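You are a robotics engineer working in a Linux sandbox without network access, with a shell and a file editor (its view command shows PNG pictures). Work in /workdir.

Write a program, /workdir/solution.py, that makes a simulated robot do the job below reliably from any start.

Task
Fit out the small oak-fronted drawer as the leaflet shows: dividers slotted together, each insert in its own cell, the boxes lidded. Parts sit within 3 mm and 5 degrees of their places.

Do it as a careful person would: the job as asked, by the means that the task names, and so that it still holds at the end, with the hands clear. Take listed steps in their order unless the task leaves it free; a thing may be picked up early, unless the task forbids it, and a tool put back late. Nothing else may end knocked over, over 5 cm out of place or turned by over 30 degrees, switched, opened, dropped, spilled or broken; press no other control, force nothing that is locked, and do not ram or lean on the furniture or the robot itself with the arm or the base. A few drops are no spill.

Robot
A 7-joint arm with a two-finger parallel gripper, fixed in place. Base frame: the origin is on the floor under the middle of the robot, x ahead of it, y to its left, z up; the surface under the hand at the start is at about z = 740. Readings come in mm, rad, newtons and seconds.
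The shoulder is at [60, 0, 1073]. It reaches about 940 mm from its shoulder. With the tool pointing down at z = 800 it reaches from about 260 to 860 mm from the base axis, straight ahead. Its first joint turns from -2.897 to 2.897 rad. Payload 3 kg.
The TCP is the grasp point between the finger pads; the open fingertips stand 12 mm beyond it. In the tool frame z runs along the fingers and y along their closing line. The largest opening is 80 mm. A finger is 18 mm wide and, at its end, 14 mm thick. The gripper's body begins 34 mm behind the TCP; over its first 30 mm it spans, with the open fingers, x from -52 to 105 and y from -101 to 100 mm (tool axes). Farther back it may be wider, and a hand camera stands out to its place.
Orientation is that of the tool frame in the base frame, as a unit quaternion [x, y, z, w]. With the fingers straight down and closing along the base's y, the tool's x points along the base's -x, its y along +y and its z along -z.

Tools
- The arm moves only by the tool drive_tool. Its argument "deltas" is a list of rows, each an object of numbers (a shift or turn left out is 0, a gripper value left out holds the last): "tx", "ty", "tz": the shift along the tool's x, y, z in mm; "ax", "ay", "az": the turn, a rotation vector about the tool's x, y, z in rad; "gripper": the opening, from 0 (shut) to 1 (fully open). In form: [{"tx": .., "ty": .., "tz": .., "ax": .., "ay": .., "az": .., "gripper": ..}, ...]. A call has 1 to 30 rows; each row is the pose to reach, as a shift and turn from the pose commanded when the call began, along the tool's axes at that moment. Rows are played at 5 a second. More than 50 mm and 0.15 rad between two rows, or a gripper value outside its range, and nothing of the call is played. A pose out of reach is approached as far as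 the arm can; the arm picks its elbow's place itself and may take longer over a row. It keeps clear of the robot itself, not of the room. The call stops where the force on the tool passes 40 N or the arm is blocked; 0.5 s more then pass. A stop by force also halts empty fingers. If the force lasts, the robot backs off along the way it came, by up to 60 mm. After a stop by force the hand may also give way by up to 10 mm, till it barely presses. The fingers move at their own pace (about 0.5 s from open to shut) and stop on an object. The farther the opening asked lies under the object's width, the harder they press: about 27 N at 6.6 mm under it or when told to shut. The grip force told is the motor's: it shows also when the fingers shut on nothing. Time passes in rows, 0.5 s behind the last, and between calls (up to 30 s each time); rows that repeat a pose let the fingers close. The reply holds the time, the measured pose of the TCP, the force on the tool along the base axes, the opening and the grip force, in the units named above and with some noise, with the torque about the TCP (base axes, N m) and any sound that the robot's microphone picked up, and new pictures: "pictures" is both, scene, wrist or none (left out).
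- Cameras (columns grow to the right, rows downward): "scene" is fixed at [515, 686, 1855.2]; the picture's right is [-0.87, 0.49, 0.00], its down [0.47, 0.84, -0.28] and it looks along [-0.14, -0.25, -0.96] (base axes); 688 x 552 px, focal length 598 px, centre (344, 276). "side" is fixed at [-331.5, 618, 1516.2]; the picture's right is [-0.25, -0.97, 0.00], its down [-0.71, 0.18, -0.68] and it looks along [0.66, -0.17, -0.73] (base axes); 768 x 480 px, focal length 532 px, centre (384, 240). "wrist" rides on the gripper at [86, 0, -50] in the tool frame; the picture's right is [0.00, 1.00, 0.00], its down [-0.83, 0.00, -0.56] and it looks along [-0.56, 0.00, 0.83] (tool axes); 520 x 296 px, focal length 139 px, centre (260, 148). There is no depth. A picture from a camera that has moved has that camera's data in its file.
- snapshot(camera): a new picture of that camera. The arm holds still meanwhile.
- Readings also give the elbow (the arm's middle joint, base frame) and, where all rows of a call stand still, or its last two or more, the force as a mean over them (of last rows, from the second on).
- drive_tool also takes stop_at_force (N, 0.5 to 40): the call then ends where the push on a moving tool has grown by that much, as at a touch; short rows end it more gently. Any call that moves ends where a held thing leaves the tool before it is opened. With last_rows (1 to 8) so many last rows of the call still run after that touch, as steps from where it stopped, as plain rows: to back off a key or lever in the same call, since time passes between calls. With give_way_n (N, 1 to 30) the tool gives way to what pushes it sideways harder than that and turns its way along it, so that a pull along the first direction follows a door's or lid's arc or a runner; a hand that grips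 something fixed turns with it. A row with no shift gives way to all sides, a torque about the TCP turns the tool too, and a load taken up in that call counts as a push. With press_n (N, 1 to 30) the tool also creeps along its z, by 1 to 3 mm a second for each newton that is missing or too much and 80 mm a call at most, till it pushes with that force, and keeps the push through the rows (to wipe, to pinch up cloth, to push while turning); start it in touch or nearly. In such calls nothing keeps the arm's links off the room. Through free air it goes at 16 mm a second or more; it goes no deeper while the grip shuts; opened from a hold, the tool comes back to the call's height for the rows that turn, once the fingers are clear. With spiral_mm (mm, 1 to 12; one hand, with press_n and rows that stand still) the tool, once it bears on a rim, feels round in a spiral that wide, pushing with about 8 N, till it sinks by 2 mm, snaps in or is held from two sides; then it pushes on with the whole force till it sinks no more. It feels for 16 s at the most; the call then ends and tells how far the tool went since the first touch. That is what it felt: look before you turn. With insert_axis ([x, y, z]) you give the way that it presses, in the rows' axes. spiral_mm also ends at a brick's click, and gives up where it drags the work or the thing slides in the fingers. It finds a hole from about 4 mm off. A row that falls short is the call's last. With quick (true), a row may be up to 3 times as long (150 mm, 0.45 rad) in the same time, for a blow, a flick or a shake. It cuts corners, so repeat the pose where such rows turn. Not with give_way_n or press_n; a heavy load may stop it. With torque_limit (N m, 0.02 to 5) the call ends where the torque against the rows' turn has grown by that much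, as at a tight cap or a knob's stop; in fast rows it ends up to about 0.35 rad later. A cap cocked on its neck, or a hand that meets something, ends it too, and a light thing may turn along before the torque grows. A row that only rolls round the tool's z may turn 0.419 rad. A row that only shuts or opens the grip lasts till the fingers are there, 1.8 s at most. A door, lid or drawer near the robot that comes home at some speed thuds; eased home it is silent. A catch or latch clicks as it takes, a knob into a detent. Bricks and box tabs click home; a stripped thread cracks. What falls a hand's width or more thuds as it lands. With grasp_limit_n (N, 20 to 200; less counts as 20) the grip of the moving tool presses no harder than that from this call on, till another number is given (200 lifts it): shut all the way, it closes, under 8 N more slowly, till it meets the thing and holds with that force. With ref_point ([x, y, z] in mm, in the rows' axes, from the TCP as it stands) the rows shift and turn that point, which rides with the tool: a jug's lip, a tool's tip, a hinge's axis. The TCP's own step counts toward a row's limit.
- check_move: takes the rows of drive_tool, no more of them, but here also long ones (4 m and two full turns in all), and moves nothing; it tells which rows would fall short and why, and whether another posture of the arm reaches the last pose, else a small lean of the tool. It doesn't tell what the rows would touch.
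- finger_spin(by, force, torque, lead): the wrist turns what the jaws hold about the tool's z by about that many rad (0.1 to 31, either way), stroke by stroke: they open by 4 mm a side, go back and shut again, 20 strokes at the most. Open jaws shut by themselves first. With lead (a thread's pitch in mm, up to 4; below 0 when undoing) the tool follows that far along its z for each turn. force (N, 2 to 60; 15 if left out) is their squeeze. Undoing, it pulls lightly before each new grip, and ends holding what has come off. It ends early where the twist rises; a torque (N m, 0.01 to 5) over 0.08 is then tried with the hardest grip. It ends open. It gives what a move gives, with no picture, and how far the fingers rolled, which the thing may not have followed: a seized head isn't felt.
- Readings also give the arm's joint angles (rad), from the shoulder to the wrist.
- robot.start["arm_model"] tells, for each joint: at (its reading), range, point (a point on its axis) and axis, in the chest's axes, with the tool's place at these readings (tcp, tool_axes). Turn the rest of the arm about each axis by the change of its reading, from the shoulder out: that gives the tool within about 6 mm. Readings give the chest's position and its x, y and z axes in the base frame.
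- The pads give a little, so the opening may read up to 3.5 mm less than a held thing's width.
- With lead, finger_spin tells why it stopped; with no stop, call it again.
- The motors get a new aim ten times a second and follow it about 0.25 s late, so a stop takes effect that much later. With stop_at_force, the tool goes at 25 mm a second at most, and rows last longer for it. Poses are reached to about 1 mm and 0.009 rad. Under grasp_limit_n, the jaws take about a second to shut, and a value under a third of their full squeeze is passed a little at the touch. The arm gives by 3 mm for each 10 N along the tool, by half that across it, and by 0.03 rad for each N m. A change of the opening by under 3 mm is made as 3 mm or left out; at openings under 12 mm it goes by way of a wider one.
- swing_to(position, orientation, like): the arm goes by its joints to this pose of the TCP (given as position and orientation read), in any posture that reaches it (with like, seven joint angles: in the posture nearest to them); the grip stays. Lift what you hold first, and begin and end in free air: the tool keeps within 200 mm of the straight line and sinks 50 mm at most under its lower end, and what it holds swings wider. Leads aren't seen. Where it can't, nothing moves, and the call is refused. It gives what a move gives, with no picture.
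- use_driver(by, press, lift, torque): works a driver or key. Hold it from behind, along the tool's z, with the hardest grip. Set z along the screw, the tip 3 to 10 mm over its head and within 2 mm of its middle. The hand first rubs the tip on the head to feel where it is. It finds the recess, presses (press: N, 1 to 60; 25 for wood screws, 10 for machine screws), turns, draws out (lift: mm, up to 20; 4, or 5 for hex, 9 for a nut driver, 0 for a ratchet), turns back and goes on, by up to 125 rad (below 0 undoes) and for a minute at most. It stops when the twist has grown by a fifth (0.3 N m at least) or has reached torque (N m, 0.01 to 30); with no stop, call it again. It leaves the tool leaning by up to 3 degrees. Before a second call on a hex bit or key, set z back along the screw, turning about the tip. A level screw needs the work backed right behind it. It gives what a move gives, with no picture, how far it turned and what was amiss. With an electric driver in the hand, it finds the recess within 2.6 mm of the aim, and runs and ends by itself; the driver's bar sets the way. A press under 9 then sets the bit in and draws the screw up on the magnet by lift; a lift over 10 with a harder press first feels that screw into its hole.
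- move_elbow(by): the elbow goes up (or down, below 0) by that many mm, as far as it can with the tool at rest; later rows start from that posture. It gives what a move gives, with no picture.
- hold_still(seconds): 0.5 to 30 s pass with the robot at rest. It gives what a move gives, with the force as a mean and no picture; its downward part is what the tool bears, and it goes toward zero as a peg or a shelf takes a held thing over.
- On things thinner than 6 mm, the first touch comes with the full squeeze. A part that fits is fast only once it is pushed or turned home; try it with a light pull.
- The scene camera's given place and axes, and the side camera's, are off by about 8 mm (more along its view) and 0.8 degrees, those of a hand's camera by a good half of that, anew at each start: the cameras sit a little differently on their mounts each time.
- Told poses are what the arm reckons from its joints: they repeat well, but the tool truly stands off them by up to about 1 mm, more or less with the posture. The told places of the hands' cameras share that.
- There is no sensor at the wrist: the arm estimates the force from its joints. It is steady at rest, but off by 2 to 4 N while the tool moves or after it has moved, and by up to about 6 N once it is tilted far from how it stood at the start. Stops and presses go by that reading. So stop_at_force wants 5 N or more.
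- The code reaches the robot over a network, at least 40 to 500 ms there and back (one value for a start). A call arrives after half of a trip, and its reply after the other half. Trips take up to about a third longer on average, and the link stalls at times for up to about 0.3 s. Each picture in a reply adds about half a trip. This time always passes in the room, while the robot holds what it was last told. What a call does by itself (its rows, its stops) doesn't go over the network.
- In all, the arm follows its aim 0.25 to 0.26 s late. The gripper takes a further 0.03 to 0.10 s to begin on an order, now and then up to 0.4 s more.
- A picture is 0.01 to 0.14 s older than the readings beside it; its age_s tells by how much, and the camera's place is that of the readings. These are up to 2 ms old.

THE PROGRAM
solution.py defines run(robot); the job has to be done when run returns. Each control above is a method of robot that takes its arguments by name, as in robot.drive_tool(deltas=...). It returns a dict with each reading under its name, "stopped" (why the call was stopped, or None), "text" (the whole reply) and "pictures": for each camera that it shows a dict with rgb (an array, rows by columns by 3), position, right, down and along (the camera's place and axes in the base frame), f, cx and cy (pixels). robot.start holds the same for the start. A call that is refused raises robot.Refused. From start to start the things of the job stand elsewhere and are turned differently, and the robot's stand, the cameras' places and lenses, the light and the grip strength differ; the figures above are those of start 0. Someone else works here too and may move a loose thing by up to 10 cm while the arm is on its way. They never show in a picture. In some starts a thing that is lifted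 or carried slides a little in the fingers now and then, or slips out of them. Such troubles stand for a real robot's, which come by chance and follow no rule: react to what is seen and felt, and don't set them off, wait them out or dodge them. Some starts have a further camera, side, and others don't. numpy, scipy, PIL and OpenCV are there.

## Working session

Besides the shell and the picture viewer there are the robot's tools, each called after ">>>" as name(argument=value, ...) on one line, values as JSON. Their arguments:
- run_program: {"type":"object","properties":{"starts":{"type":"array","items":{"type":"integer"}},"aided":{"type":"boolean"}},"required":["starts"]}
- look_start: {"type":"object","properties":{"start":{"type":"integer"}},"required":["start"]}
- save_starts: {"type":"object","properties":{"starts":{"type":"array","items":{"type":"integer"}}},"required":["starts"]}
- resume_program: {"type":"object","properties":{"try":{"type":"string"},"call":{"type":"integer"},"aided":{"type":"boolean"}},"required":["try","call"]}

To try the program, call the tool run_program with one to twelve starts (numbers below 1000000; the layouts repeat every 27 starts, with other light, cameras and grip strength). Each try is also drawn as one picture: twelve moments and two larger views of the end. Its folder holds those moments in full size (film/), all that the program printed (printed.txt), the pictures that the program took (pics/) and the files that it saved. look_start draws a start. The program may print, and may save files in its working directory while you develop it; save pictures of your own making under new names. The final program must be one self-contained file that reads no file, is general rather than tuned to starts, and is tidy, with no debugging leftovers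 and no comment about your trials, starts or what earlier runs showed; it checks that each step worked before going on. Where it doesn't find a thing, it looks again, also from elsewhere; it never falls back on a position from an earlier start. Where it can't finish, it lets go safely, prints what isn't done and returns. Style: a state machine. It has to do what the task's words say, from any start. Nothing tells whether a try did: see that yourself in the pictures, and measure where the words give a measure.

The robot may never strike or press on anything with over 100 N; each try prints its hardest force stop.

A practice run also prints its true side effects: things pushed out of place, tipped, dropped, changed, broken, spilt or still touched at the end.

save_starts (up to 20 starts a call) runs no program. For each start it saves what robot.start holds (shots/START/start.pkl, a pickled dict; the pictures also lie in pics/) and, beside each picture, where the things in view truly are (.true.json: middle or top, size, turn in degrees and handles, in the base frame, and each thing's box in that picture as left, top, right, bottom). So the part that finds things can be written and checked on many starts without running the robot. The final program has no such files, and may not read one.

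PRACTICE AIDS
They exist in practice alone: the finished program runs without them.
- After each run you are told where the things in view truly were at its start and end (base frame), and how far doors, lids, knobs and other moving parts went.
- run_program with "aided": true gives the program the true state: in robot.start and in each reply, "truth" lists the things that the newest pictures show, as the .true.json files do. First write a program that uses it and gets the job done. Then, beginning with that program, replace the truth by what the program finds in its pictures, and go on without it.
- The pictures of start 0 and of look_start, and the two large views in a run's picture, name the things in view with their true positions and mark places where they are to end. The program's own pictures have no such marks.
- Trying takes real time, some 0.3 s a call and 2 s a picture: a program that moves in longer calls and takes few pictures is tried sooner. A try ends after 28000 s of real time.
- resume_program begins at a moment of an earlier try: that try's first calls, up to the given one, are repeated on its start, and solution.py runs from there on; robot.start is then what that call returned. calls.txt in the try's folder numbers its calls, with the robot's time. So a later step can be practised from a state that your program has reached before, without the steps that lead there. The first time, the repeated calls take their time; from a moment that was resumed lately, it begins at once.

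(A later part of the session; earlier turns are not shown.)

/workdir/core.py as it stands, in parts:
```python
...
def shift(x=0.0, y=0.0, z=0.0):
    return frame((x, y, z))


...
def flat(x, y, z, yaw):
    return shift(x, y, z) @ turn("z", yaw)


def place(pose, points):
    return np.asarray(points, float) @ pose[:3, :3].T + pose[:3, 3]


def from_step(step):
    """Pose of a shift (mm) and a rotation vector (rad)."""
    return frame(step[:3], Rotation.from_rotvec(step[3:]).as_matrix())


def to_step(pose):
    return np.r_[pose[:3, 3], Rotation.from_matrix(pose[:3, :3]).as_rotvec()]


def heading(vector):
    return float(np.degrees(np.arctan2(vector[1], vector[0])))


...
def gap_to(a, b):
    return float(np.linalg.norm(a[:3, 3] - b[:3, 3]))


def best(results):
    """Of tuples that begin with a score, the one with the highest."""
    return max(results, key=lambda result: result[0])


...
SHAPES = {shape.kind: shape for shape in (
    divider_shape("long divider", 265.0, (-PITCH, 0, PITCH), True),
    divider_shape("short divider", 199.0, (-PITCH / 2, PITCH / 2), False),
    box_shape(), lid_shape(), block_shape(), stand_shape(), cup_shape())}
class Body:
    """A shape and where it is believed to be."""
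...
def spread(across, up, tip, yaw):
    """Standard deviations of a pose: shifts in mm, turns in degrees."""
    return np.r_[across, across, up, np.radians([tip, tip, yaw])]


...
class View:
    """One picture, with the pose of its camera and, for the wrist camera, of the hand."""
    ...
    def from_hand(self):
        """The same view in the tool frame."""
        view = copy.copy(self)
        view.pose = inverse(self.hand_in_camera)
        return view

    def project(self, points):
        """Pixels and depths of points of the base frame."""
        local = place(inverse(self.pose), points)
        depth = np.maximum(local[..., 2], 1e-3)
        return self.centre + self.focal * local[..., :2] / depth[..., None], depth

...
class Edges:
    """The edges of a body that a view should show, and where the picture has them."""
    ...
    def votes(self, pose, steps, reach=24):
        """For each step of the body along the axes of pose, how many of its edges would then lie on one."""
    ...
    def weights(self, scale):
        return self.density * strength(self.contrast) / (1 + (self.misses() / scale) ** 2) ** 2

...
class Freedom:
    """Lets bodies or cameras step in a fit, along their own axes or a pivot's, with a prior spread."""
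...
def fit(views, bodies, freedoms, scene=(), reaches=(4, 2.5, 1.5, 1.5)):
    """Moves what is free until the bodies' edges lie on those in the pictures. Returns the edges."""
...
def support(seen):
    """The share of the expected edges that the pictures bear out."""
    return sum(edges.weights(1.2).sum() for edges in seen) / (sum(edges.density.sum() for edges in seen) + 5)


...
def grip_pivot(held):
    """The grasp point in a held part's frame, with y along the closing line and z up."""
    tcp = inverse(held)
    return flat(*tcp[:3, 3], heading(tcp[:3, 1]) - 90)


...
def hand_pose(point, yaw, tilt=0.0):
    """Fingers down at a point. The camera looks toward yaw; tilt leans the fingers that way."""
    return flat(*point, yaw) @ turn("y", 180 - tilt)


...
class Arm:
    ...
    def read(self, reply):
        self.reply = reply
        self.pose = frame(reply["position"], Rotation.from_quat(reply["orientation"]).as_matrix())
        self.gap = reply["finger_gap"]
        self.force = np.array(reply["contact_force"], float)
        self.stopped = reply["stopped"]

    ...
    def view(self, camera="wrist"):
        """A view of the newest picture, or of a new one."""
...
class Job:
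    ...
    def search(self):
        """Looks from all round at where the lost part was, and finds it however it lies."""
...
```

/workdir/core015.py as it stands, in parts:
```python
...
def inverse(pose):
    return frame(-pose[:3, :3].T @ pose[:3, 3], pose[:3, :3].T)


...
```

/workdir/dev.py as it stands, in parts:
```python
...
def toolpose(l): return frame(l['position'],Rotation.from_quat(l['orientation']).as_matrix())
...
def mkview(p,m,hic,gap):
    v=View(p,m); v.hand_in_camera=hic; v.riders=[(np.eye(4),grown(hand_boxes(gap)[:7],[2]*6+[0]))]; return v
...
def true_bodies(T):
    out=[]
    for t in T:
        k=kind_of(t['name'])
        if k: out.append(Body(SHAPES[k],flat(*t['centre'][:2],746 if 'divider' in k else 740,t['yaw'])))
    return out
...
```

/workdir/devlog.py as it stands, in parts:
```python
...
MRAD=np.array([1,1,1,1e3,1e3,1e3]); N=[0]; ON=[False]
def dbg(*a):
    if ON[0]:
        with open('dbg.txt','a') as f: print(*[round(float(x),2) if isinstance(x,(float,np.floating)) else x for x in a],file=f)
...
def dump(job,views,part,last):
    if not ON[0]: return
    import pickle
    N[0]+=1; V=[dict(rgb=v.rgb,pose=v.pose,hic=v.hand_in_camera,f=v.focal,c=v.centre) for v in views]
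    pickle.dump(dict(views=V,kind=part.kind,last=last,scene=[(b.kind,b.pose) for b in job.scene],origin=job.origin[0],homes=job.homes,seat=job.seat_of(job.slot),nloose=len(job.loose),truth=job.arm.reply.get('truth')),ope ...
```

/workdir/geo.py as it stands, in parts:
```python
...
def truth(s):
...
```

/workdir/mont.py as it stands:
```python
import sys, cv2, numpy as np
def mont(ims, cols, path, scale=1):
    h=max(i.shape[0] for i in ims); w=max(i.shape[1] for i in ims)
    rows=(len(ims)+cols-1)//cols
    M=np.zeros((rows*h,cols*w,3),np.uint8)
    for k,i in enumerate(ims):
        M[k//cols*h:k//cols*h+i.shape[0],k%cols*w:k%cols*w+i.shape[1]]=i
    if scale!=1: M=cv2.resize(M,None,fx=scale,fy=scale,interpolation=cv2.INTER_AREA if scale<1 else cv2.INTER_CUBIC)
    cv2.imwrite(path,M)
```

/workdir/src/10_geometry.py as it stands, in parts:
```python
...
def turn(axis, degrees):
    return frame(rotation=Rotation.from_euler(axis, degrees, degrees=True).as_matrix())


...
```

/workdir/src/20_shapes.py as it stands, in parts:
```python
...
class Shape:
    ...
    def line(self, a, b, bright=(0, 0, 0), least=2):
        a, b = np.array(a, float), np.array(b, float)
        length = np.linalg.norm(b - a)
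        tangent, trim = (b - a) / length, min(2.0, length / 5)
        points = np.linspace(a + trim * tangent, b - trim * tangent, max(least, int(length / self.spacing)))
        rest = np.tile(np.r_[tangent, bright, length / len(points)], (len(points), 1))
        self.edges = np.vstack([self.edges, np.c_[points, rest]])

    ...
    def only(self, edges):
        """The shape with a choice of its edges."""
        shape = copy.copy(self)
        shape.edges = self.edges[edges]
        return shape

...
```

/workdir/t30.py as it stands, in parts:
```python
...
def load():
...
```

```bash
cd /workdir && cp core.py core019.py && cp -r src src019 && cat an13.py | head -20; cat > mkdiv.py <<'E'
# dataset of wrist pictures with a held divider
from dev import *
import glob,re,core
def mount_of(run):
    for l in open(run+'/dbg.txt'):
        if l.startswith('mount'): m=from_step(np.array(re.search(r'\[(.*?)\]',l).group(1).split(),float)/MRAD)
    return m
out=[]
for run in sorted(glob.glob('runs/01[5-9]_*')):
    try: L=pickle.load(open(run+'/log.pkl','rb')); m=mount_of(run)
    except Exception as e: print(run,'skip'); continue
    hic=None; cur=None; n=0
    S=[to_step(inverse(toolpose(l))@View(l['pictures']['wrist']).told) for _,_,l in L[:80] if 'wrist' in l.get('pictures',{}) and 'position' in l]
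    hic=inverse(from_step(np.mean(S,0))@m); lastpose=None
    for i,(name,k,l) in enumerate(L):
        if 'position' in l: lastpose=l
        p=l.get('pictures',{}).get('wrist'); gap=lastpose['finger_gap']
        if p is not None: v=mkview(p,m,hic,gap); 
        if cur is None and name=='drive_tool' and k['deltas'][-1].get('gripper')==0 and 4.5<gap<6.6 and 772<l['position'][2]<788:
            T=toolpose(l); res=[]
            for kind in ('long divider','short divider'):
                b=Body(SHAPES[kind],flat(*T[:2,3],746,heading(T[:3,1])-90)@shift(-14)); g=b.pose
                if place(inverse(T),b.pose[:3,3])[0]>0: b.pose=flat(*T[:2,3],746,heading(T[:3,1])-90)@shift(14); g=b.pose
                s=support(fit([v],[b],[Freedom([b],spread(2,.7,0,2))],reaches=(6,4,2.5,1.5))); res.append((s,kind,b.pose,gap_to(g,b.pose)))
            s,kind,pose,d=best(res)
            held=inverse(v.hand)@pose; t=inverse(held); yaw=(heading(t[:3,1])+90-90)%180; 
            nominal=to_step(inverse(held)); 
            # closing fingers centre and square it
            hand=inverse(held); tilt=np.degrees(np.arctan2(hand[0,2],-hand[2,2])); y0=round((heading(hand[:3,1])-90)/180)*180
            held=inverse(hand_pose((hand[0,3],0,hand[2,3]),y0,tilt*(1 if y0==0 else -1)))
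            cur=dict(run=run[5:],call=i,kind=kind,held=held,score=s,d=d,hic=hic,m=m,pics=[]); out.append(cur); n+=1
        elif cur is not None:
            if not 4.5<gap<6.6: cur=None
            elif p is not None: cur['pics'].append((i,p,gap,lastpose['position'][2]))
    print(run[5:],n,end='; ',flush=True)
pickle.dump(out,open('div.pkl','wb')); print(len(out))
E
python3 mkdiv.py
```

```text
from dev import *
import re,geo
def mount_of(d):
    l=[x for x in open(d+'/dbg.txt') if x.startswith('mount')][-1]; a=re.findall(r'\[([^\]]*)\]',l)
    return from_step(np.array(a[0].split(),float)/MRAD), from_step(np.array(a[-1].split(),float)/MRAD)
if __name__=='__main__':
    d='runs/017_start30'; L=pickle.load(open(d+'/log.pkl','rb')); m,Dp=mount_of(d)
    v=wview(L[53][2],m); B=[b for b in true_bodies(geo.truth(3)) if b.kind=='short divider']
    B.sort(key=lambda b:gap_to(b.pose,v.pose)); ims=[]
    for b in B[1:]:
        print(refine(b,[v],B,spread(2,.3,0,1),loose=False))
        eye=place(inverse(b.pose),v.pose[:3,3]); sx,sy=np.sign(eye[:2]); print(eye)
        X,Z=np.meshgrid(np.arange(20,110,.0625),np.arange(46,-6,-.0625))
        P=place(b.pose,np.stack([sx*X,0*X+3*sy,Z],-1)); px=v.project(P)[0].astype(np.float32)
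        im=cv2.remap(v.rgb[...,::-1].copy(),px[...,0],px[...,1],cv2.INTER_CUBIC); im=np.clip(im*1.5,0,255).astype(np.uint8)
        for x in (29.35,36.65,90,95,99.5): cv2.line(im,(int((x-20)*16),0),(int((x-20)*16),900),(255,255,0),1)
        for z in (0,5,20,35,40): cv2.line(im,(0,int((46-z)*16)),(1500,int((46-z)*16)),(255,255,0),1)
        ims.append(im)
    cv2.imwrite('v/a.png',ims[0])
015_start11 4; 015_start12 5; 015_start14 5; 015_start17 4; 015_start2 1; 015_start4 6; 015_start5 5; 015_start6 5; 015_start7 3; 015_start9 3; runs/016_start9 skip
017_start27 5; 017_start30 5; 017_start35 11; runs/017_start37 skip
017_start40 6; 017_start42 6; 017_start43 14; 017_start48 6; 017_start50 7; 017_start53 7; 018_start108 6; 018_start111 6; 018_start116 8; 018_start118 12; 018_start121 2; 018_start123 21; 018_start124 15; 018_start127 0; 018_start128 5; 018_start131 13; 019_start108 7; 019_start116 6; 019_start118 6; 019_start121 4; 019_start123 5; 019_start124 5; 019_start127 5; 019_start131 1; bash:  8259 Killed                     python3 mkdiv.py
```

```bash
cd /workdir && free -m | head -2; df -h /workdir | tail -1; sed -i "s/elif p is not None: cur\['pics'\]/elif p is not None and len(cur['pics'])<3: cur['pics']/; s/            cur=dict(run=run\[5:\]/            if n>=7: break\n            cur=dict(run=run[5:]/" mkdiv.py && python3 mkdiv.py | tail -c 100; ls -la div.pkl
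```

```text
               total        used        free      shared  buff/cache   available
Mem:            3984         259        3822          13          54        3725
/dev/vda        252G   12G   70G  15% /
019_start118 6; 019_start121 4; 019_start123 5; 019_start124 5; 019_start127 5; 019_start131 1; 190
-rw-r--r-- 1 agent agent 222821260 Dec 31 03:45 div.pkl
```

```bash
cd /workdir && cat > t44.py <<'E'
from dev import *
D=pickle.load(open('div.pkl','rb'))
print(len(D),np.percentile([d['score'] for d in D],[5,50]),np.percentile([d['d'] for d in D],[50,90,99]))
D=[d for d in D if d['pics']]
ims=[]
for j,d in enumerate(D[::3]):
    i,p,gap,z=d['pics'][0]; v=mkview(p,d['m'],d['hic'],gap).from_hand(); b=Body(SHAPES[d['kind']],d['held'])
    eye=place(inverse(b.pose),v.pose[:3,3]); s=np.sign(eye[0]); x0=99.5 if 'short' in d['kind'] else 66
    c=v.project(place(b.pose,[(s*(x0-6),0,40)]))[0][0].round().astype(int)
    im=cv2.getRectSubPix(v.rgb,(44,60),(float(c[0]),float(c[1])))[::-1,::-1,::-1]; im=cv2.resize(im,None,fx=3,fy=3,interpolation=cv2.INTER_CUBIC)
    cv2.putText(im,f"{j*3} {eye[1]*s:.1f}",(2,12),0,.4,(0,0,255),1); ims.append(im)
mont(ims,12,'v/a.png',1)
E
rm -f v/a.png; python3 t44.py
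```

```text
190 [0.52 0.73] [1.17 1.91 2.85]
```

View /workdir/v/a.png

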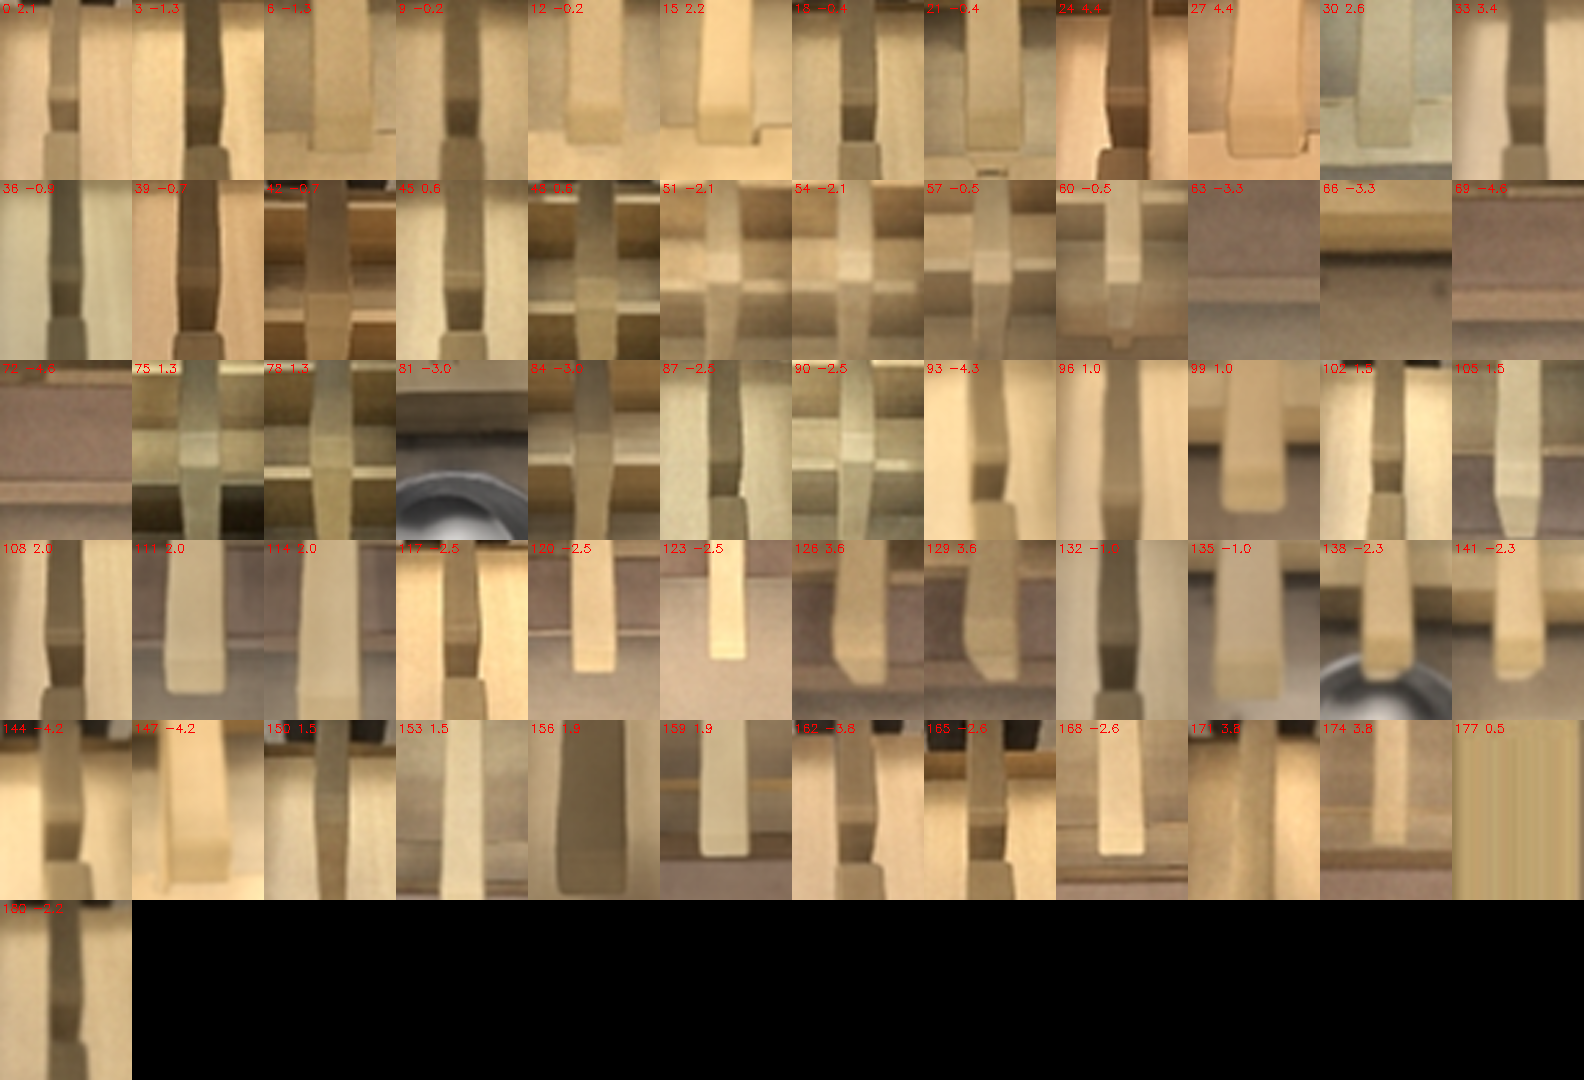

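```bash
cd /workdir && python3 - <<'E'
s=open('mkdiv.py').read()
s=s.replace("import glob,re,core","import glob,re,core,geo")
s=s.replace("for kind in ('long divider','short divider'):","for kind in [min((b for b in true_bodies(geo.truth(int(run.split('start')[1])%27)) if 'divider' in b.kind),key=lambda b:abs(place(inverse(b.pose),T[:3,3])[1])).kind]:")
s=s.replace("and 772<l['position'][2]<788","and 772<l['position'][2]<788 and v is not None")
open('mkdiv.py','w').write(s)
E
python3 mkdiv.py | tail -c 20; cat > t45.py <<'E'
from dev import *
import sys
D=[d for d in pickle.load(open('div.pkl','rb')) if d['pics'] and d['score']>0.5]
def lit(shape,held,view):
    """top edges: the top is brighter than a side face that is in sight"""
    s=shape.only(np.ones(len(shape.edges),bool)); e=s.edges
    side=place(inverse(held),view.pose[:3,3])[1]
    m=(e[:,2]==40)&(np.abs(e[:,3])==1)&(e[:,1]*np.sign(side)>2.9)&(abs(side)>3.3)
    e[m,7]=-np.sign(side); return s
def est(shape,held,view,mode):
    pivot=grip_pivot(held)
    if 'p' in mode: shape=lit(shape,held,view)
    if 't' in mode: shape=shape.only(shape.edges[:,2]>36)
    def attempt(a):
        tip,x=a
        b=Body(shape,held@pivot@shift(x)@turn('y',tip)@inverse(pivot))
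        seen=fit([view],[b],[Freedom([b],(1,0.4,0,0.002,0.02,0.004),pivot)],reaches=(3,2,1.5))
        e=seen[0]; st=to_step(inverse(held@pivot)@b.pose@pivot)
        return (e.weights(1.0)/e.density).sum()-abs(st[4])*15-abs(st[0])*.3,st,b,seen
    return best(map(attempt,[(0,0)] if 's' in mode else [(t,x) for t in (0,-4,4,-8,8) for x in (0,-2.5,2.5)]))
if __name__=='__main__':
  for mode in sys.argv[1:]:
    R=[]
    for d in D:
        i,p,gap,z=d['pics'][0]; v=mkview(p,d['m'],d['hic'],gap).from_hand()
        s,st,b,seen=est(SHAPES[d['kind']],d['held'],v,mode); sg=np.sign(place(inverse(d['held']),v.pose[:3,3])[0])
        R.append((d['kind'][0]=='l',st[0],st[4]*1e3,st[1],st[5]*1e3,s))
    R=np.array(R)
    for k in (1,0):
        r=R[R[:,0]==k]; print(mode,'long' if k else 'short',len(r),'x',np.percentile(r[:,1],[5,25,50,75,95]),'tip',np.percentile(r[:,2],[5,15,25,50,75,85,95]).round(),'yaw',np.percentile(r[:,4],[5,50,95]).round(1))
E
python3 t45.py s sp spt p pt
```

```text
019_start131 1; 190
s long 70 x [-0.29  0.09  0.25  0.41  0.58] tip [-10.  -8.  -6.  -4.  -2.  -1.   1.] yaw [-2.3  0.4 10.4]
s short 100 x [-0.51 -0.2  -0.06  0.12  0.58] tip [-26. -18. -14.  -8.  -2.   2.   6.] yaw [-3.5 -0.5  6.4]
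sp long 70 x [-0.29  0.09  0.25  0.41  0.59] tip [-10.  -8.  -6.  -4.  -2.  -1.   6.] yaw [-3.   0.3 10.4]
sp short 100 x [-0.51 -0.22 -0.06  0.12  0.58] tip [-26. -18. -14.  -8.  -2.   1.   6.] yaw [-3.6 -0.5  6.4]
spt long 70 x [-0.32  0.1   0.26  0.39  0.57] tip [-10.  -8.  -6.  -4.  -2.  -0.   2.] yaw [-2.2  0.4  9.9]
spt short 100 x [-0.51 -0.22 -0.06  0.11  0.58] tip [-25. -19. -15.  -9.  -3.  -1.   5.] yaw [-3.5 -0.3  6.2]
p long 70 x [-1.39 -0.02  0.24  0.43  1.39] tip [-26.  -8.  -7.  -4.  -1.   2.  34.] yaw [-4.1  0.2 10.4]
p short 100 x [-2.8  -1.85 -0.23  1.33  2.84] tip [-88. -65. -47.  -9.  45.  53. 122.] yaw [-6.9 -0.4  6.6]
pt long 70 x [-1.96 -0.06  0.19  0.39  0.6 ] tip [-10.  -8.  -6.  -4.  -0.   2.  32.] yaw [-3.8  0.4  9.9]
pt short 100 x [-2.89 -1.62 -0.09  0.46  2.67] tip [-65. -25. -13.  -6.  50.  54. 122.] yaw [-6.9 -0.5  6.3]
```

```bash
cd /workdir && cat > t46.py <<'E'
from dev import *
import sys,core
D=[d for d in pickle.load(open('div.pkl','rb')) if d['pics'] and d['score']>0.5 and d['run'][:3]!='017']
def fine(shape,n=3):
    s=shape.only(np.ones(len(shape.edges),bool)); e=s.edges; long=e[:,9]>2.5
    parts=[e[~long]]
    for k in np.linspace(-.5,.5,n,endpoint=False)+.5/n:
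        f=e[long].copy(); f[:,:3]+=f[:,3:6]*f[:,9:]*k; f[:,9]/=n; parts.append(f)
    s.edges=np.vstack(parts); return s
F={k:fine(SHAPES[k]) for k in ('long divider','short divider')}
def est(shape,held,view):
    pivot=grip_pivot(held); b=Body(shape,held)
    seen=fit([view],[b],[Freedom([b],(1,0.4,0,0.002,0.04,0.004),pivot)],reaches=(3,2.5,2,1.5))
    e=seen[0]; st=to_step(inverse(held@pivot)@b.pose@pivot)
    near=np.linalg.norm(place(b.pose,e.points)-view.pose[:3,3],axis=1)<75; cross=np.abs(e.along[:,0])>.9; w=e.weights(1.0)
    return st,w[near&~cross].sum()/(e.density[near&~cross].sum()+1),w[near&cross].sum()/(e.density[near&cross].sum()+.5),b,seen
if __name__=='__main__':
  for k in ('long','short'):
    for pert in ((0,0,0),(0,0,.04),(0,0,-.04),(0,0,.1),(0,0,-.1),(0,0,.2),(0,0,-.2),(0,4,0),(2,0,0),(-2,0,0),(4,0,0),(-4,0,0)):
        R=[]
        for d in D:
            if k not in d['kind']: continue
            i,p,gap,z=d['pics'][0]; v=mkview(p,d['m'],d['hic'],gap).from_hand(); pv=grip_pivot(d['held'])
            held=d['held']@pv@from_step(np.array([pert[0],0,pert[1],0,pert[2],0]))@inverse(pv)
            st,a,c,b,seen=est(F[d['kind']],held,v); R.append((st[0],st[4]*1e3,a,c))
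        R=np.array(R); q=[5,25,50,75,95]
        print(k,pert,'x',np.percentile(R[:,0],q).round(1),'tip',np.percentile(R[:,1],q).round(),'side',np.percentile(R[:,2],q[::2]),'cross',np.percentile(R[:,3],q[::2]),'flag %.2f'%np.mean((abs(R[:,0])>1)|(abs(R[:,1])>30)))
E
python3 t46.py
```

```text
long (0, 0, 0) x [-0.3  0.1  0.3  0.4  0.6] tip [-13.  -7.  -4.  -1.   7.] side [0.59 0.79 0.88] cross [0.16 0.51 0.84] flag 0.04
long (0, 0, 0.04) x [-0.5  0.1  0.4  0.6  1.8] tip [-51. -45. -42. -34. -21.] side [0.56 0.8  0.88] cross [0.   0.48 0.76] flag 0.85
long (0, 0, -0.04) x [-0.3  0.2  0.4  0.6  0.9] tip [15. 31. 34. 37. 47.] side [0.59 0.77 0.88] cross [0.1  0.52 0.8 ] flag 0.81
long (0, 0, 0.1) x [-0.4  0.4  0.8  1.4  5.2] tip [-109. -102.  -92.  -79.    1.] side [0.46 0.72 0.87] cross [0.   0.19 0.63] flag 0.94
long (0, 0, -0.1) x [-0.4  0.1  0.3  0.5  0.9] tip [ 75.  92.  94.  97. 101.] side [0.59 0.78 0.88] cross [0.11 0.52 0.83] flag 0.96
long (0, 0, 0.2) x [-0.4  0.3  0.6  1.1  2.6] tip [-205. -183.  -66.  -36.    0.] side [0.34 0.5  0.83] cross [0.   0.16 0.51] flag 0.83
long (0, 0, -0.2) x [-5.2 -2.8 -0.9  0.3  0.8] tip [ 21.  52. 164. 191. 197.] side [0.31 0.59 0.85] cross [0.   0.42 0.71] flag 0.96
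long (0, 4, 0) x [-0.3  0.1  0.5  0.8  1.5] tip [-77. -61. -52. -45. -40.] side [0.56 0.73 0.85] cross [0.   0.22 0.45] flag 0.98
long (2, 0, 0) x [-1.7 -1.2 -0.4  0.1  0.8] tip [-17.  -4.  -2.   0.   7.] side [0.58 0.78 0.87] cross [0.   0.13 0.62] flag 0.31
long (-2, 0, 0) x [-0.1  1.6  2.1  2.3  2.4] tip [-12.  -6.  -3.   2.  11.] side [0.59 0.78 0.88] cross [0.   0.53 0.83] flag 0.94
long (4, 0, 0) x [-1.6 -1.1 -0.9 -0.5 -0. ] tip [-13.  -1.   1.   5.   9.] side [0.56 0.75 0.85] cross [0.   0.05 0.25] flag 0.40
long (-4, 0, 0) x [-2.2 -1.2 -0.4 -0.1  0.6] tip [-21.  -5.   1.   5.  13.] side [0.5  0.71 0.82] cross [0.   0.   0.28] flag 0.35
short (0, 0, 0) x [-0.7 -0.3 -0.1  0.1  0.5] tip [-60. -37. -26. -15.   1.] side [0.46 0.67 0.9 ] cross [0.   0.23 0.48] flag 0.44
short (0, 0, 0.04) x [-0.8 -0.3 -0.1  0.1  0.6] tip [-94. -75. -62. -52. -31.] side [0.45 0.68 0.9 ] cross [0.   0.24 0.48] flag 0.96
short (0, 0, -0.04) x [-0.8 -0.3 -0.1  0.1  0.5] tip [-27.  -2.   7.  19.  39.] side [0.48 0.68 0.91] cross [0.   0.24 0.48] flag 0.18
short (0, 0, 0.1) x [-0.7 -0.3 -0.1  0.3  0.8] tip [-146. -128. -116. -109.  -81.] side [0.45 0.68 0.88] cross [0.   0.23 0.48] flag 1.00
short (0, 0, -0.1) x [-0.5 -0.2 -0.   0.2  0.6] tip [23. 54. 62. 76. 96.] side [0.42 0.67 0.91] cross [0.   0.1  0.48] flag 0.92
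short (0, 0, 0.2) x [-0.6 -0.2 -0.   0.2  1.2] tip [-232. -213. -204. -173.  -15.] side [0.24 0.64 0.84] cross [0.   0.11 0.47] flag 0.92
short (0, 0, -0.2) x [-0.6 -0.3 -0.   0.2  1.2] tip [ 98. 140. 157. 169. 190.] side [0.   0.66 0.89] cross [0.   0.11 0.48] flag 1.00
short (0, 4, 0) x [-0.7 -0.3 -0.1  0.2  0.8] tip [-115.  -91.  -83.  -71.  -46.] side [0.43 0.68 0.87] cross [0.   0.25 0.48] flag 0.97
short (2, 0, 0) x [-1.1 -0.4 -0.   0.1  0.8] tip [-64. -36. -24. -13.   6.] side [0.47 0.69 0.9 ] cross [0.   0.   0.25] flag 0.46
short (-2, 0, 0) x [-1.2 -0.7 -0.1  0.1  0.6] tip [-61. -37. -27. -17.   0.] side [0.44 0.67 0.88] cross [0.   0.24 0.59] flag 0.51
short (4, 0, 0) x [-0.9 -0.3 -0.1  0.1  0.3] tip [-60. -36. -25. -11.   5.] side [0.47 0.69 0.91] cross [0.   0.   0.03] flag 0.42
short (-4, 0, 0) x [-0.7 -0.2  0.   0.6  1. ] tip [-61. -35. -27. -18.   4.] side [0.4  0.64 0.85] cross [0.  0.3 0.6] flag 0.44
```

```bash
cd /workdir && cat > t47.py <<'E'
from t46 import *
XS=np.arange(-6,6.01,.25); ST=np.outer(XS,(1,0,0,0,0,0))
def xs(shape,held,views,mode):
    e=shape.edges; keep=np.abs(e[:,4])==1
    if 'e' in mode: keep&=~((np.abs(e[:,0])==shape.edges[np.abs(e[:,4])==1,0].max()-3))
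    b=Body(shape.only(keep),held); pivot=grip_pivot(held); tot=0; n=0
    for v in views:
        E=Edges(v,b,[]); tot=tot+E.votes(held@pivot,ST); n+=len(E.points)
    return tot/(n+1)
for k in ('long','short'):
  for mode in ('','e'):
    for nv in (1,3):
        R=[]
        for d in D:
            if k not in d['kind'] or len(d['pics'])<3 or d['run'][:3]=='019': continue
            V=[mkview(p,d['m'],d['hic'],gap).from_hand() for i,p,gap,z in d['pics'][:nv]]
            w=xs(SHAPES[d['kind']],d['held'],V,mode); R.append((XS[(w-np.abs(XS)*.005).argmax()],w.max()))
        R=np.array(R); print(k,mode,nv,len(R),np.percentile(R[:,0],[5,15,25,50,75,85,95]),'ok %.2f'%np.mean(abs(R[:,0])<=.8),np.percentile(R[:,1],[5,50]))
E
python3 t47.py
```

```text
long  1 19 [-1.05 -0.25 -0.12  0.    0.38  2.75  3.27] ok 0.74 [0.39 0.51]
long  3 19 [-1.25 -0.25 -0.12  0.    0.5   2.75  2.82] ok 0.74 [0.36 0.52]
long e 1 19 [-1.27 -0.25 -0.12  0.    0.38  1.17  2.8 ] ok 0.79 [0.39 0.51]
long e 3 19 [-1.25 -0.25 -0.12  0.    0.5   1.17  2.75] ok 0.79 [0.36 0.52]
short  1 52 [-5.5  -4.5  -3.31 -2.38  0.    0.    1.76] ok 0.33 [0.19 0.33]
short  3 52 [-5.11 -4.18 -3.31 -1.88  0.    0.34  4.86] ok 0.35 [0.16 0.28]
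short e 1 52 [-4.5  -3.5  -3.06 -1.5   0.    0.    0.5 ] ok 0.44 [0.37 0.7 ]
short e 3 52 [-4.72 -3.34 -2.38 -0.25  0.    0.    0.61] ok 0.58 [0.3  0.56]
```

```bash
cd /workdir && cat > t48.py <<'E'
from t46 import *
ims=[]
S=[d for d in D if 'short' in d['kind']]
for j,d in enumerate(S[::1][:72]):
    i,p,gap,z=d['pics'][0]; v=mkview(p,d['m'],d['hic'],gap).from_hand(); pose=d['held']
    eye=place(inverse(pose),v.pose[:3,3]); s=np.sign(eye[0])
    Y,X=np.meshgrid(np.arange(-8,8,.125),np.arange(86,108,.125))
    px=v.project(place(pose,np.stack([s*X,Y,0*X+39],-1)))[0].astype(np.float32)
    im=cv2.remap(v.rgb[...,::-1].copy(),px[...,0],px[...,1],cv2.INTER_CUBIC)
    for x in (95.5,98.5): cv2.line(im,(0,int((x-86)*8)),(14,int((x-86)*8)),(255,0,0),1)
    cv2.putText(im,f"{d['run'][1:3]}.{d['run'][9:]} {abs(eye[0]):.0f}",(2,12),0,.4,(0,0,255),1); ims.append(im)
mont(ims,12,'v/a.png',1)
E
rm -f v/a.png; python3 t48.py
```

```text
(no output)
```

View /workdir/v/a.png

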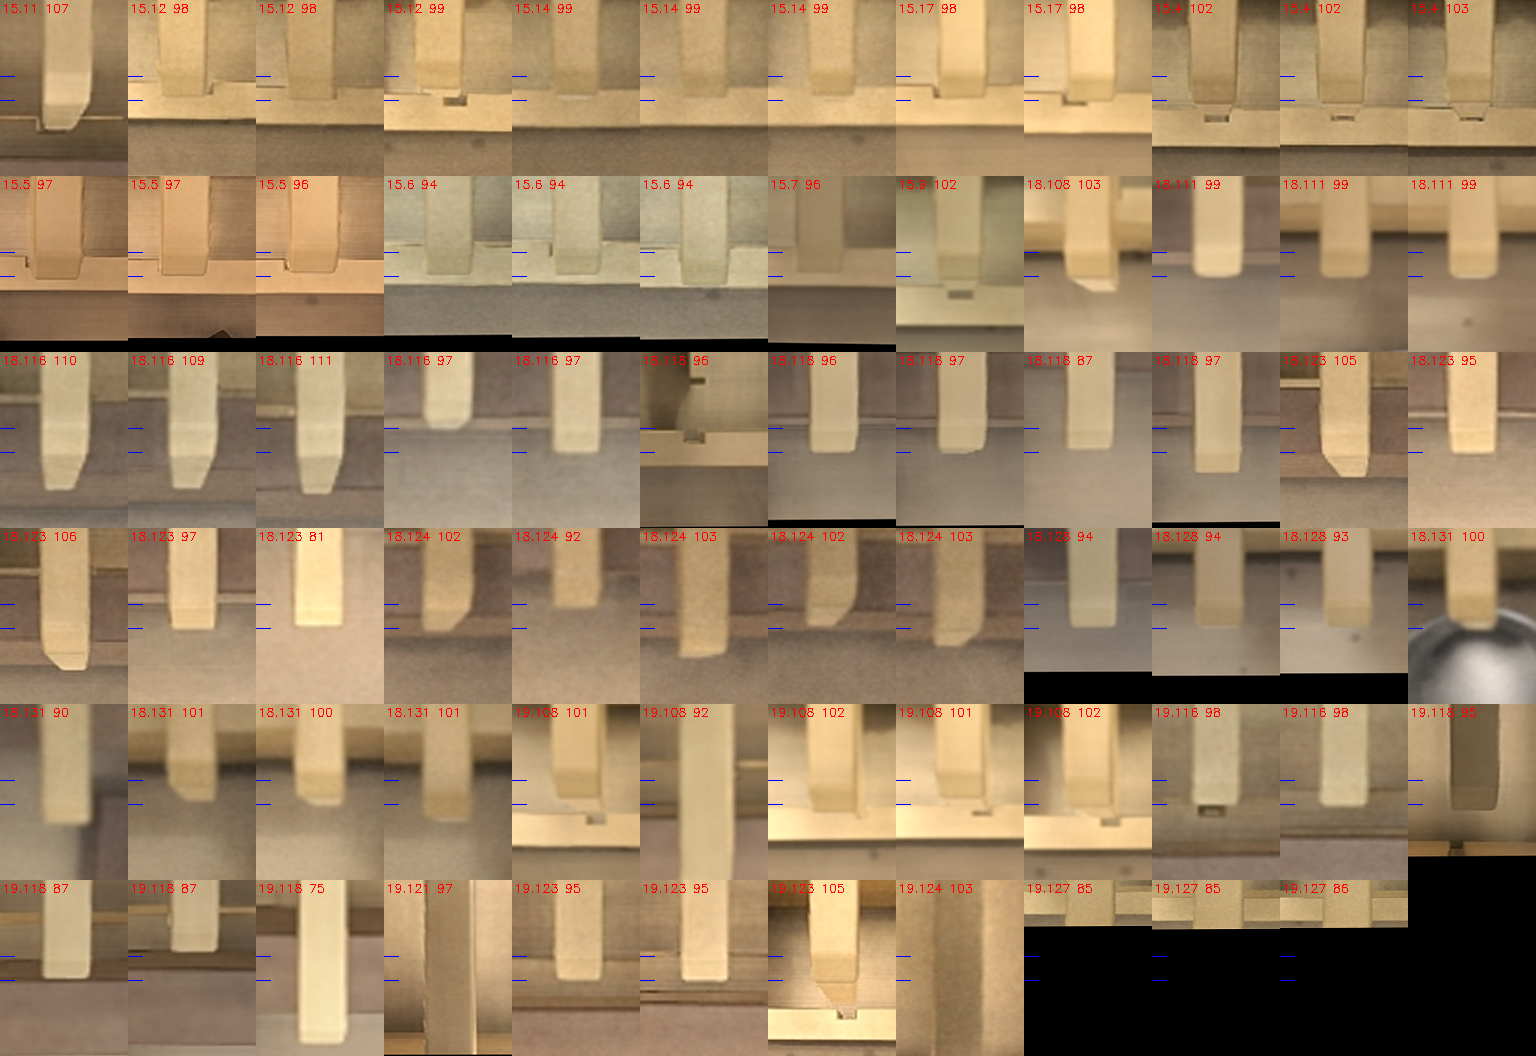

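```bash
cd /workdir && cat > t49.py <<'E'
import glob,re,sys
for f in sorted(glob.glob(sys.argv[1]+'/dbg.txt')):
    s=''; kind=''
    for l in open(f):
        if l.startswith('plan '): kind=l.split()[1]; s+=' '+kind[:2]+('F' if 'FALLEN' in l else '')+('A' if 'ASIDE' in l else '')+':'
        elif l.startswith('CAUGHT'): s+='c%d'%float(l.split()[-1]) if l.split()[-1][0] in '0123456789-' else 'c'
        elif l.startswith('SLIP'): s+='S'
        elif l.startswith('DEVDROP'): s+='D'
        elif l.startswith('STATE level'): s+='L'
        elif l.startswith('STATE search'): s+='?'
        elif l.startswith('STATE survey'): s+='V'
        elif l.startswith('STATE back_off'): s+='B'
        elif l.startswith('STATE put_back'): s+='P'
        elif l.startswith('DRAWER MOVED'): s+='m'
        elif l.startswith('NO PLAN'): s+='N'
        elif l.startswith('PRINT Placed'): s+='+'
    print(f.split('/')[1][:3],f.split('/')[1][9:],s[:int(sys.argv[2]) if len(sys.argv)>2 else 200])
E
python3 t49.py 'runs/01[57]_*' 90; python3 t49.py 'runs/019_start1[02][378]' 300
```

```text
015 11 V lo:+ lo:BV lo:+ sh:
015 12 V lo:+ lo:+ sh:+ sh:+VVVVV sh:
015 14 V lo:+ lo:+ sh:+ sh:+V sh:+ bo:+ bo:+ bo:+ li:BV li:BV li:BV
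015 17 V lo:+ lo:+ sh:+ sh:+VVVVVVV
015 2 V lo:
015 4 V lo:+ lo:+ sh:BV sh:+ sh:+ sh:
015 5 V lo:+ lo:+ sh:+ sh:+ sh:+ bo:+ bo:+ bo:
015 6 V lo:+ lo:+ sh:+ sh:+ sh:
015 7 V lo:+ lo:+ sh:
015 9 V lo:+ lo:+ sh:
017 27 V lo:+ lo:+ sh:c0Lc0Lc0Lc0L+ sh:+ sh:+ bo:+ bo:+ bo:+ li:c0c0c0c0c0c0c0c0c0c0P li: li:c0c0
017 30 V lo:+ lo:+ sh:c0Lc0Lc0Lc0Lc0Lc0Lc0Lc0L+ sh:c0Lc0Lc0Lc0Lc0Lc0Lc0Lc0L+ sh:c0Lc0Lc0Lc0L+ bo:
017 35 V lo:+ lo:+ sh:c0Lc0Lc0Lc0Lc0Lc0Lc0Lc0Lc0Lc0P sh:c0Lc0Lc0Lc0Lc0Lmc0Lc0Lc0Lc0Lc0P sh:c0Lc0L
017 37 
017 40 V lo:+ lo:+ sh:+ sh:c0Lc0Lc0Lc0Lc0Lc0Lc0Lc0Lc0Lc0P sh:c0Lc0Lc0L+ sh:+ bo:+ bo:+ bo:+ li:+ 
017 42 V lo:+ lo:c0Lc0Lc0Lc0Lc0Lm+ sh:c0Lc0Lc0Lc0Lc0Lc0Lc0Lc0Lc0Lc0P sh:+ sh:+ sh:c0Lc0L+ bo:+ bo
017 43 V lo:S lo:+ lo:c0Lc0Lc0L+ sh:c0Lc0Lc0Lc0Lc0Lc0Lc0Lc0Lc0Lc0P sh:c0Lc0Lc0Lc0Lc0Lc0Lc0Lc0Lc0L
017 48 V lo:+ lo:+ sh:c0Lc0Lc0Lc0Lc0Lc0Lc0Lc0Lc0Lc0P sh:+ sh:c0Lc0Lc0Lc0Lc0Lc0Lc0Lc0L+ sh:c0L+ bo
017 50 V lo:+ lo:+ sh:c0Lc0Lc0Lc0Lc0Lc0Lc0Lc0Lmc0Lc0P sh:c0Lc0Lc0L+ sh:c0Lc0Lc0Lc0Lc0Lc0Lc0Lc0Lc0
017 53 V lo:S lo:+ lo:+ sh:c0Lc0Lc0Lc0Lc0Lc0Lc0Lc0L+ sh:c0Lc0Lc0Lc0Lc0Lc0Lc0Lc0Lc0Lc0PS sh:c0Lc0L
019 108 V lo:Lc29L?+ lo:+ sh:Lc19Lc38Lc9Lc37Lc38Lc37Lc38mLc17P sh:Lc9mLc11Lc7Lc8Lc17Lc12Lc18Lc18P sh:L+ sh:L+ sh:L+ bo:+ bo:+ bo:c27c25c27+ li:+ li:+ li:+ st:+ bl:+ bl:
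019 123 V lo:+ lo:+ sh:+ sh:+ sh:+ bo:+ bo:+ bo:+ li:+ li:+ li:+ st:+ bl:+ bl:+ cu:+ cu:+
019 127 V lo:+ lo:+ sh:c9+ sh:c9+ sh:c16c8Lc27Lmc10Lc17Lc14L+ bo:+ bo:+ bo:+ li:+ li:+ li:+ st:+ bl:+ bl:+ cu:+ cu:+
```

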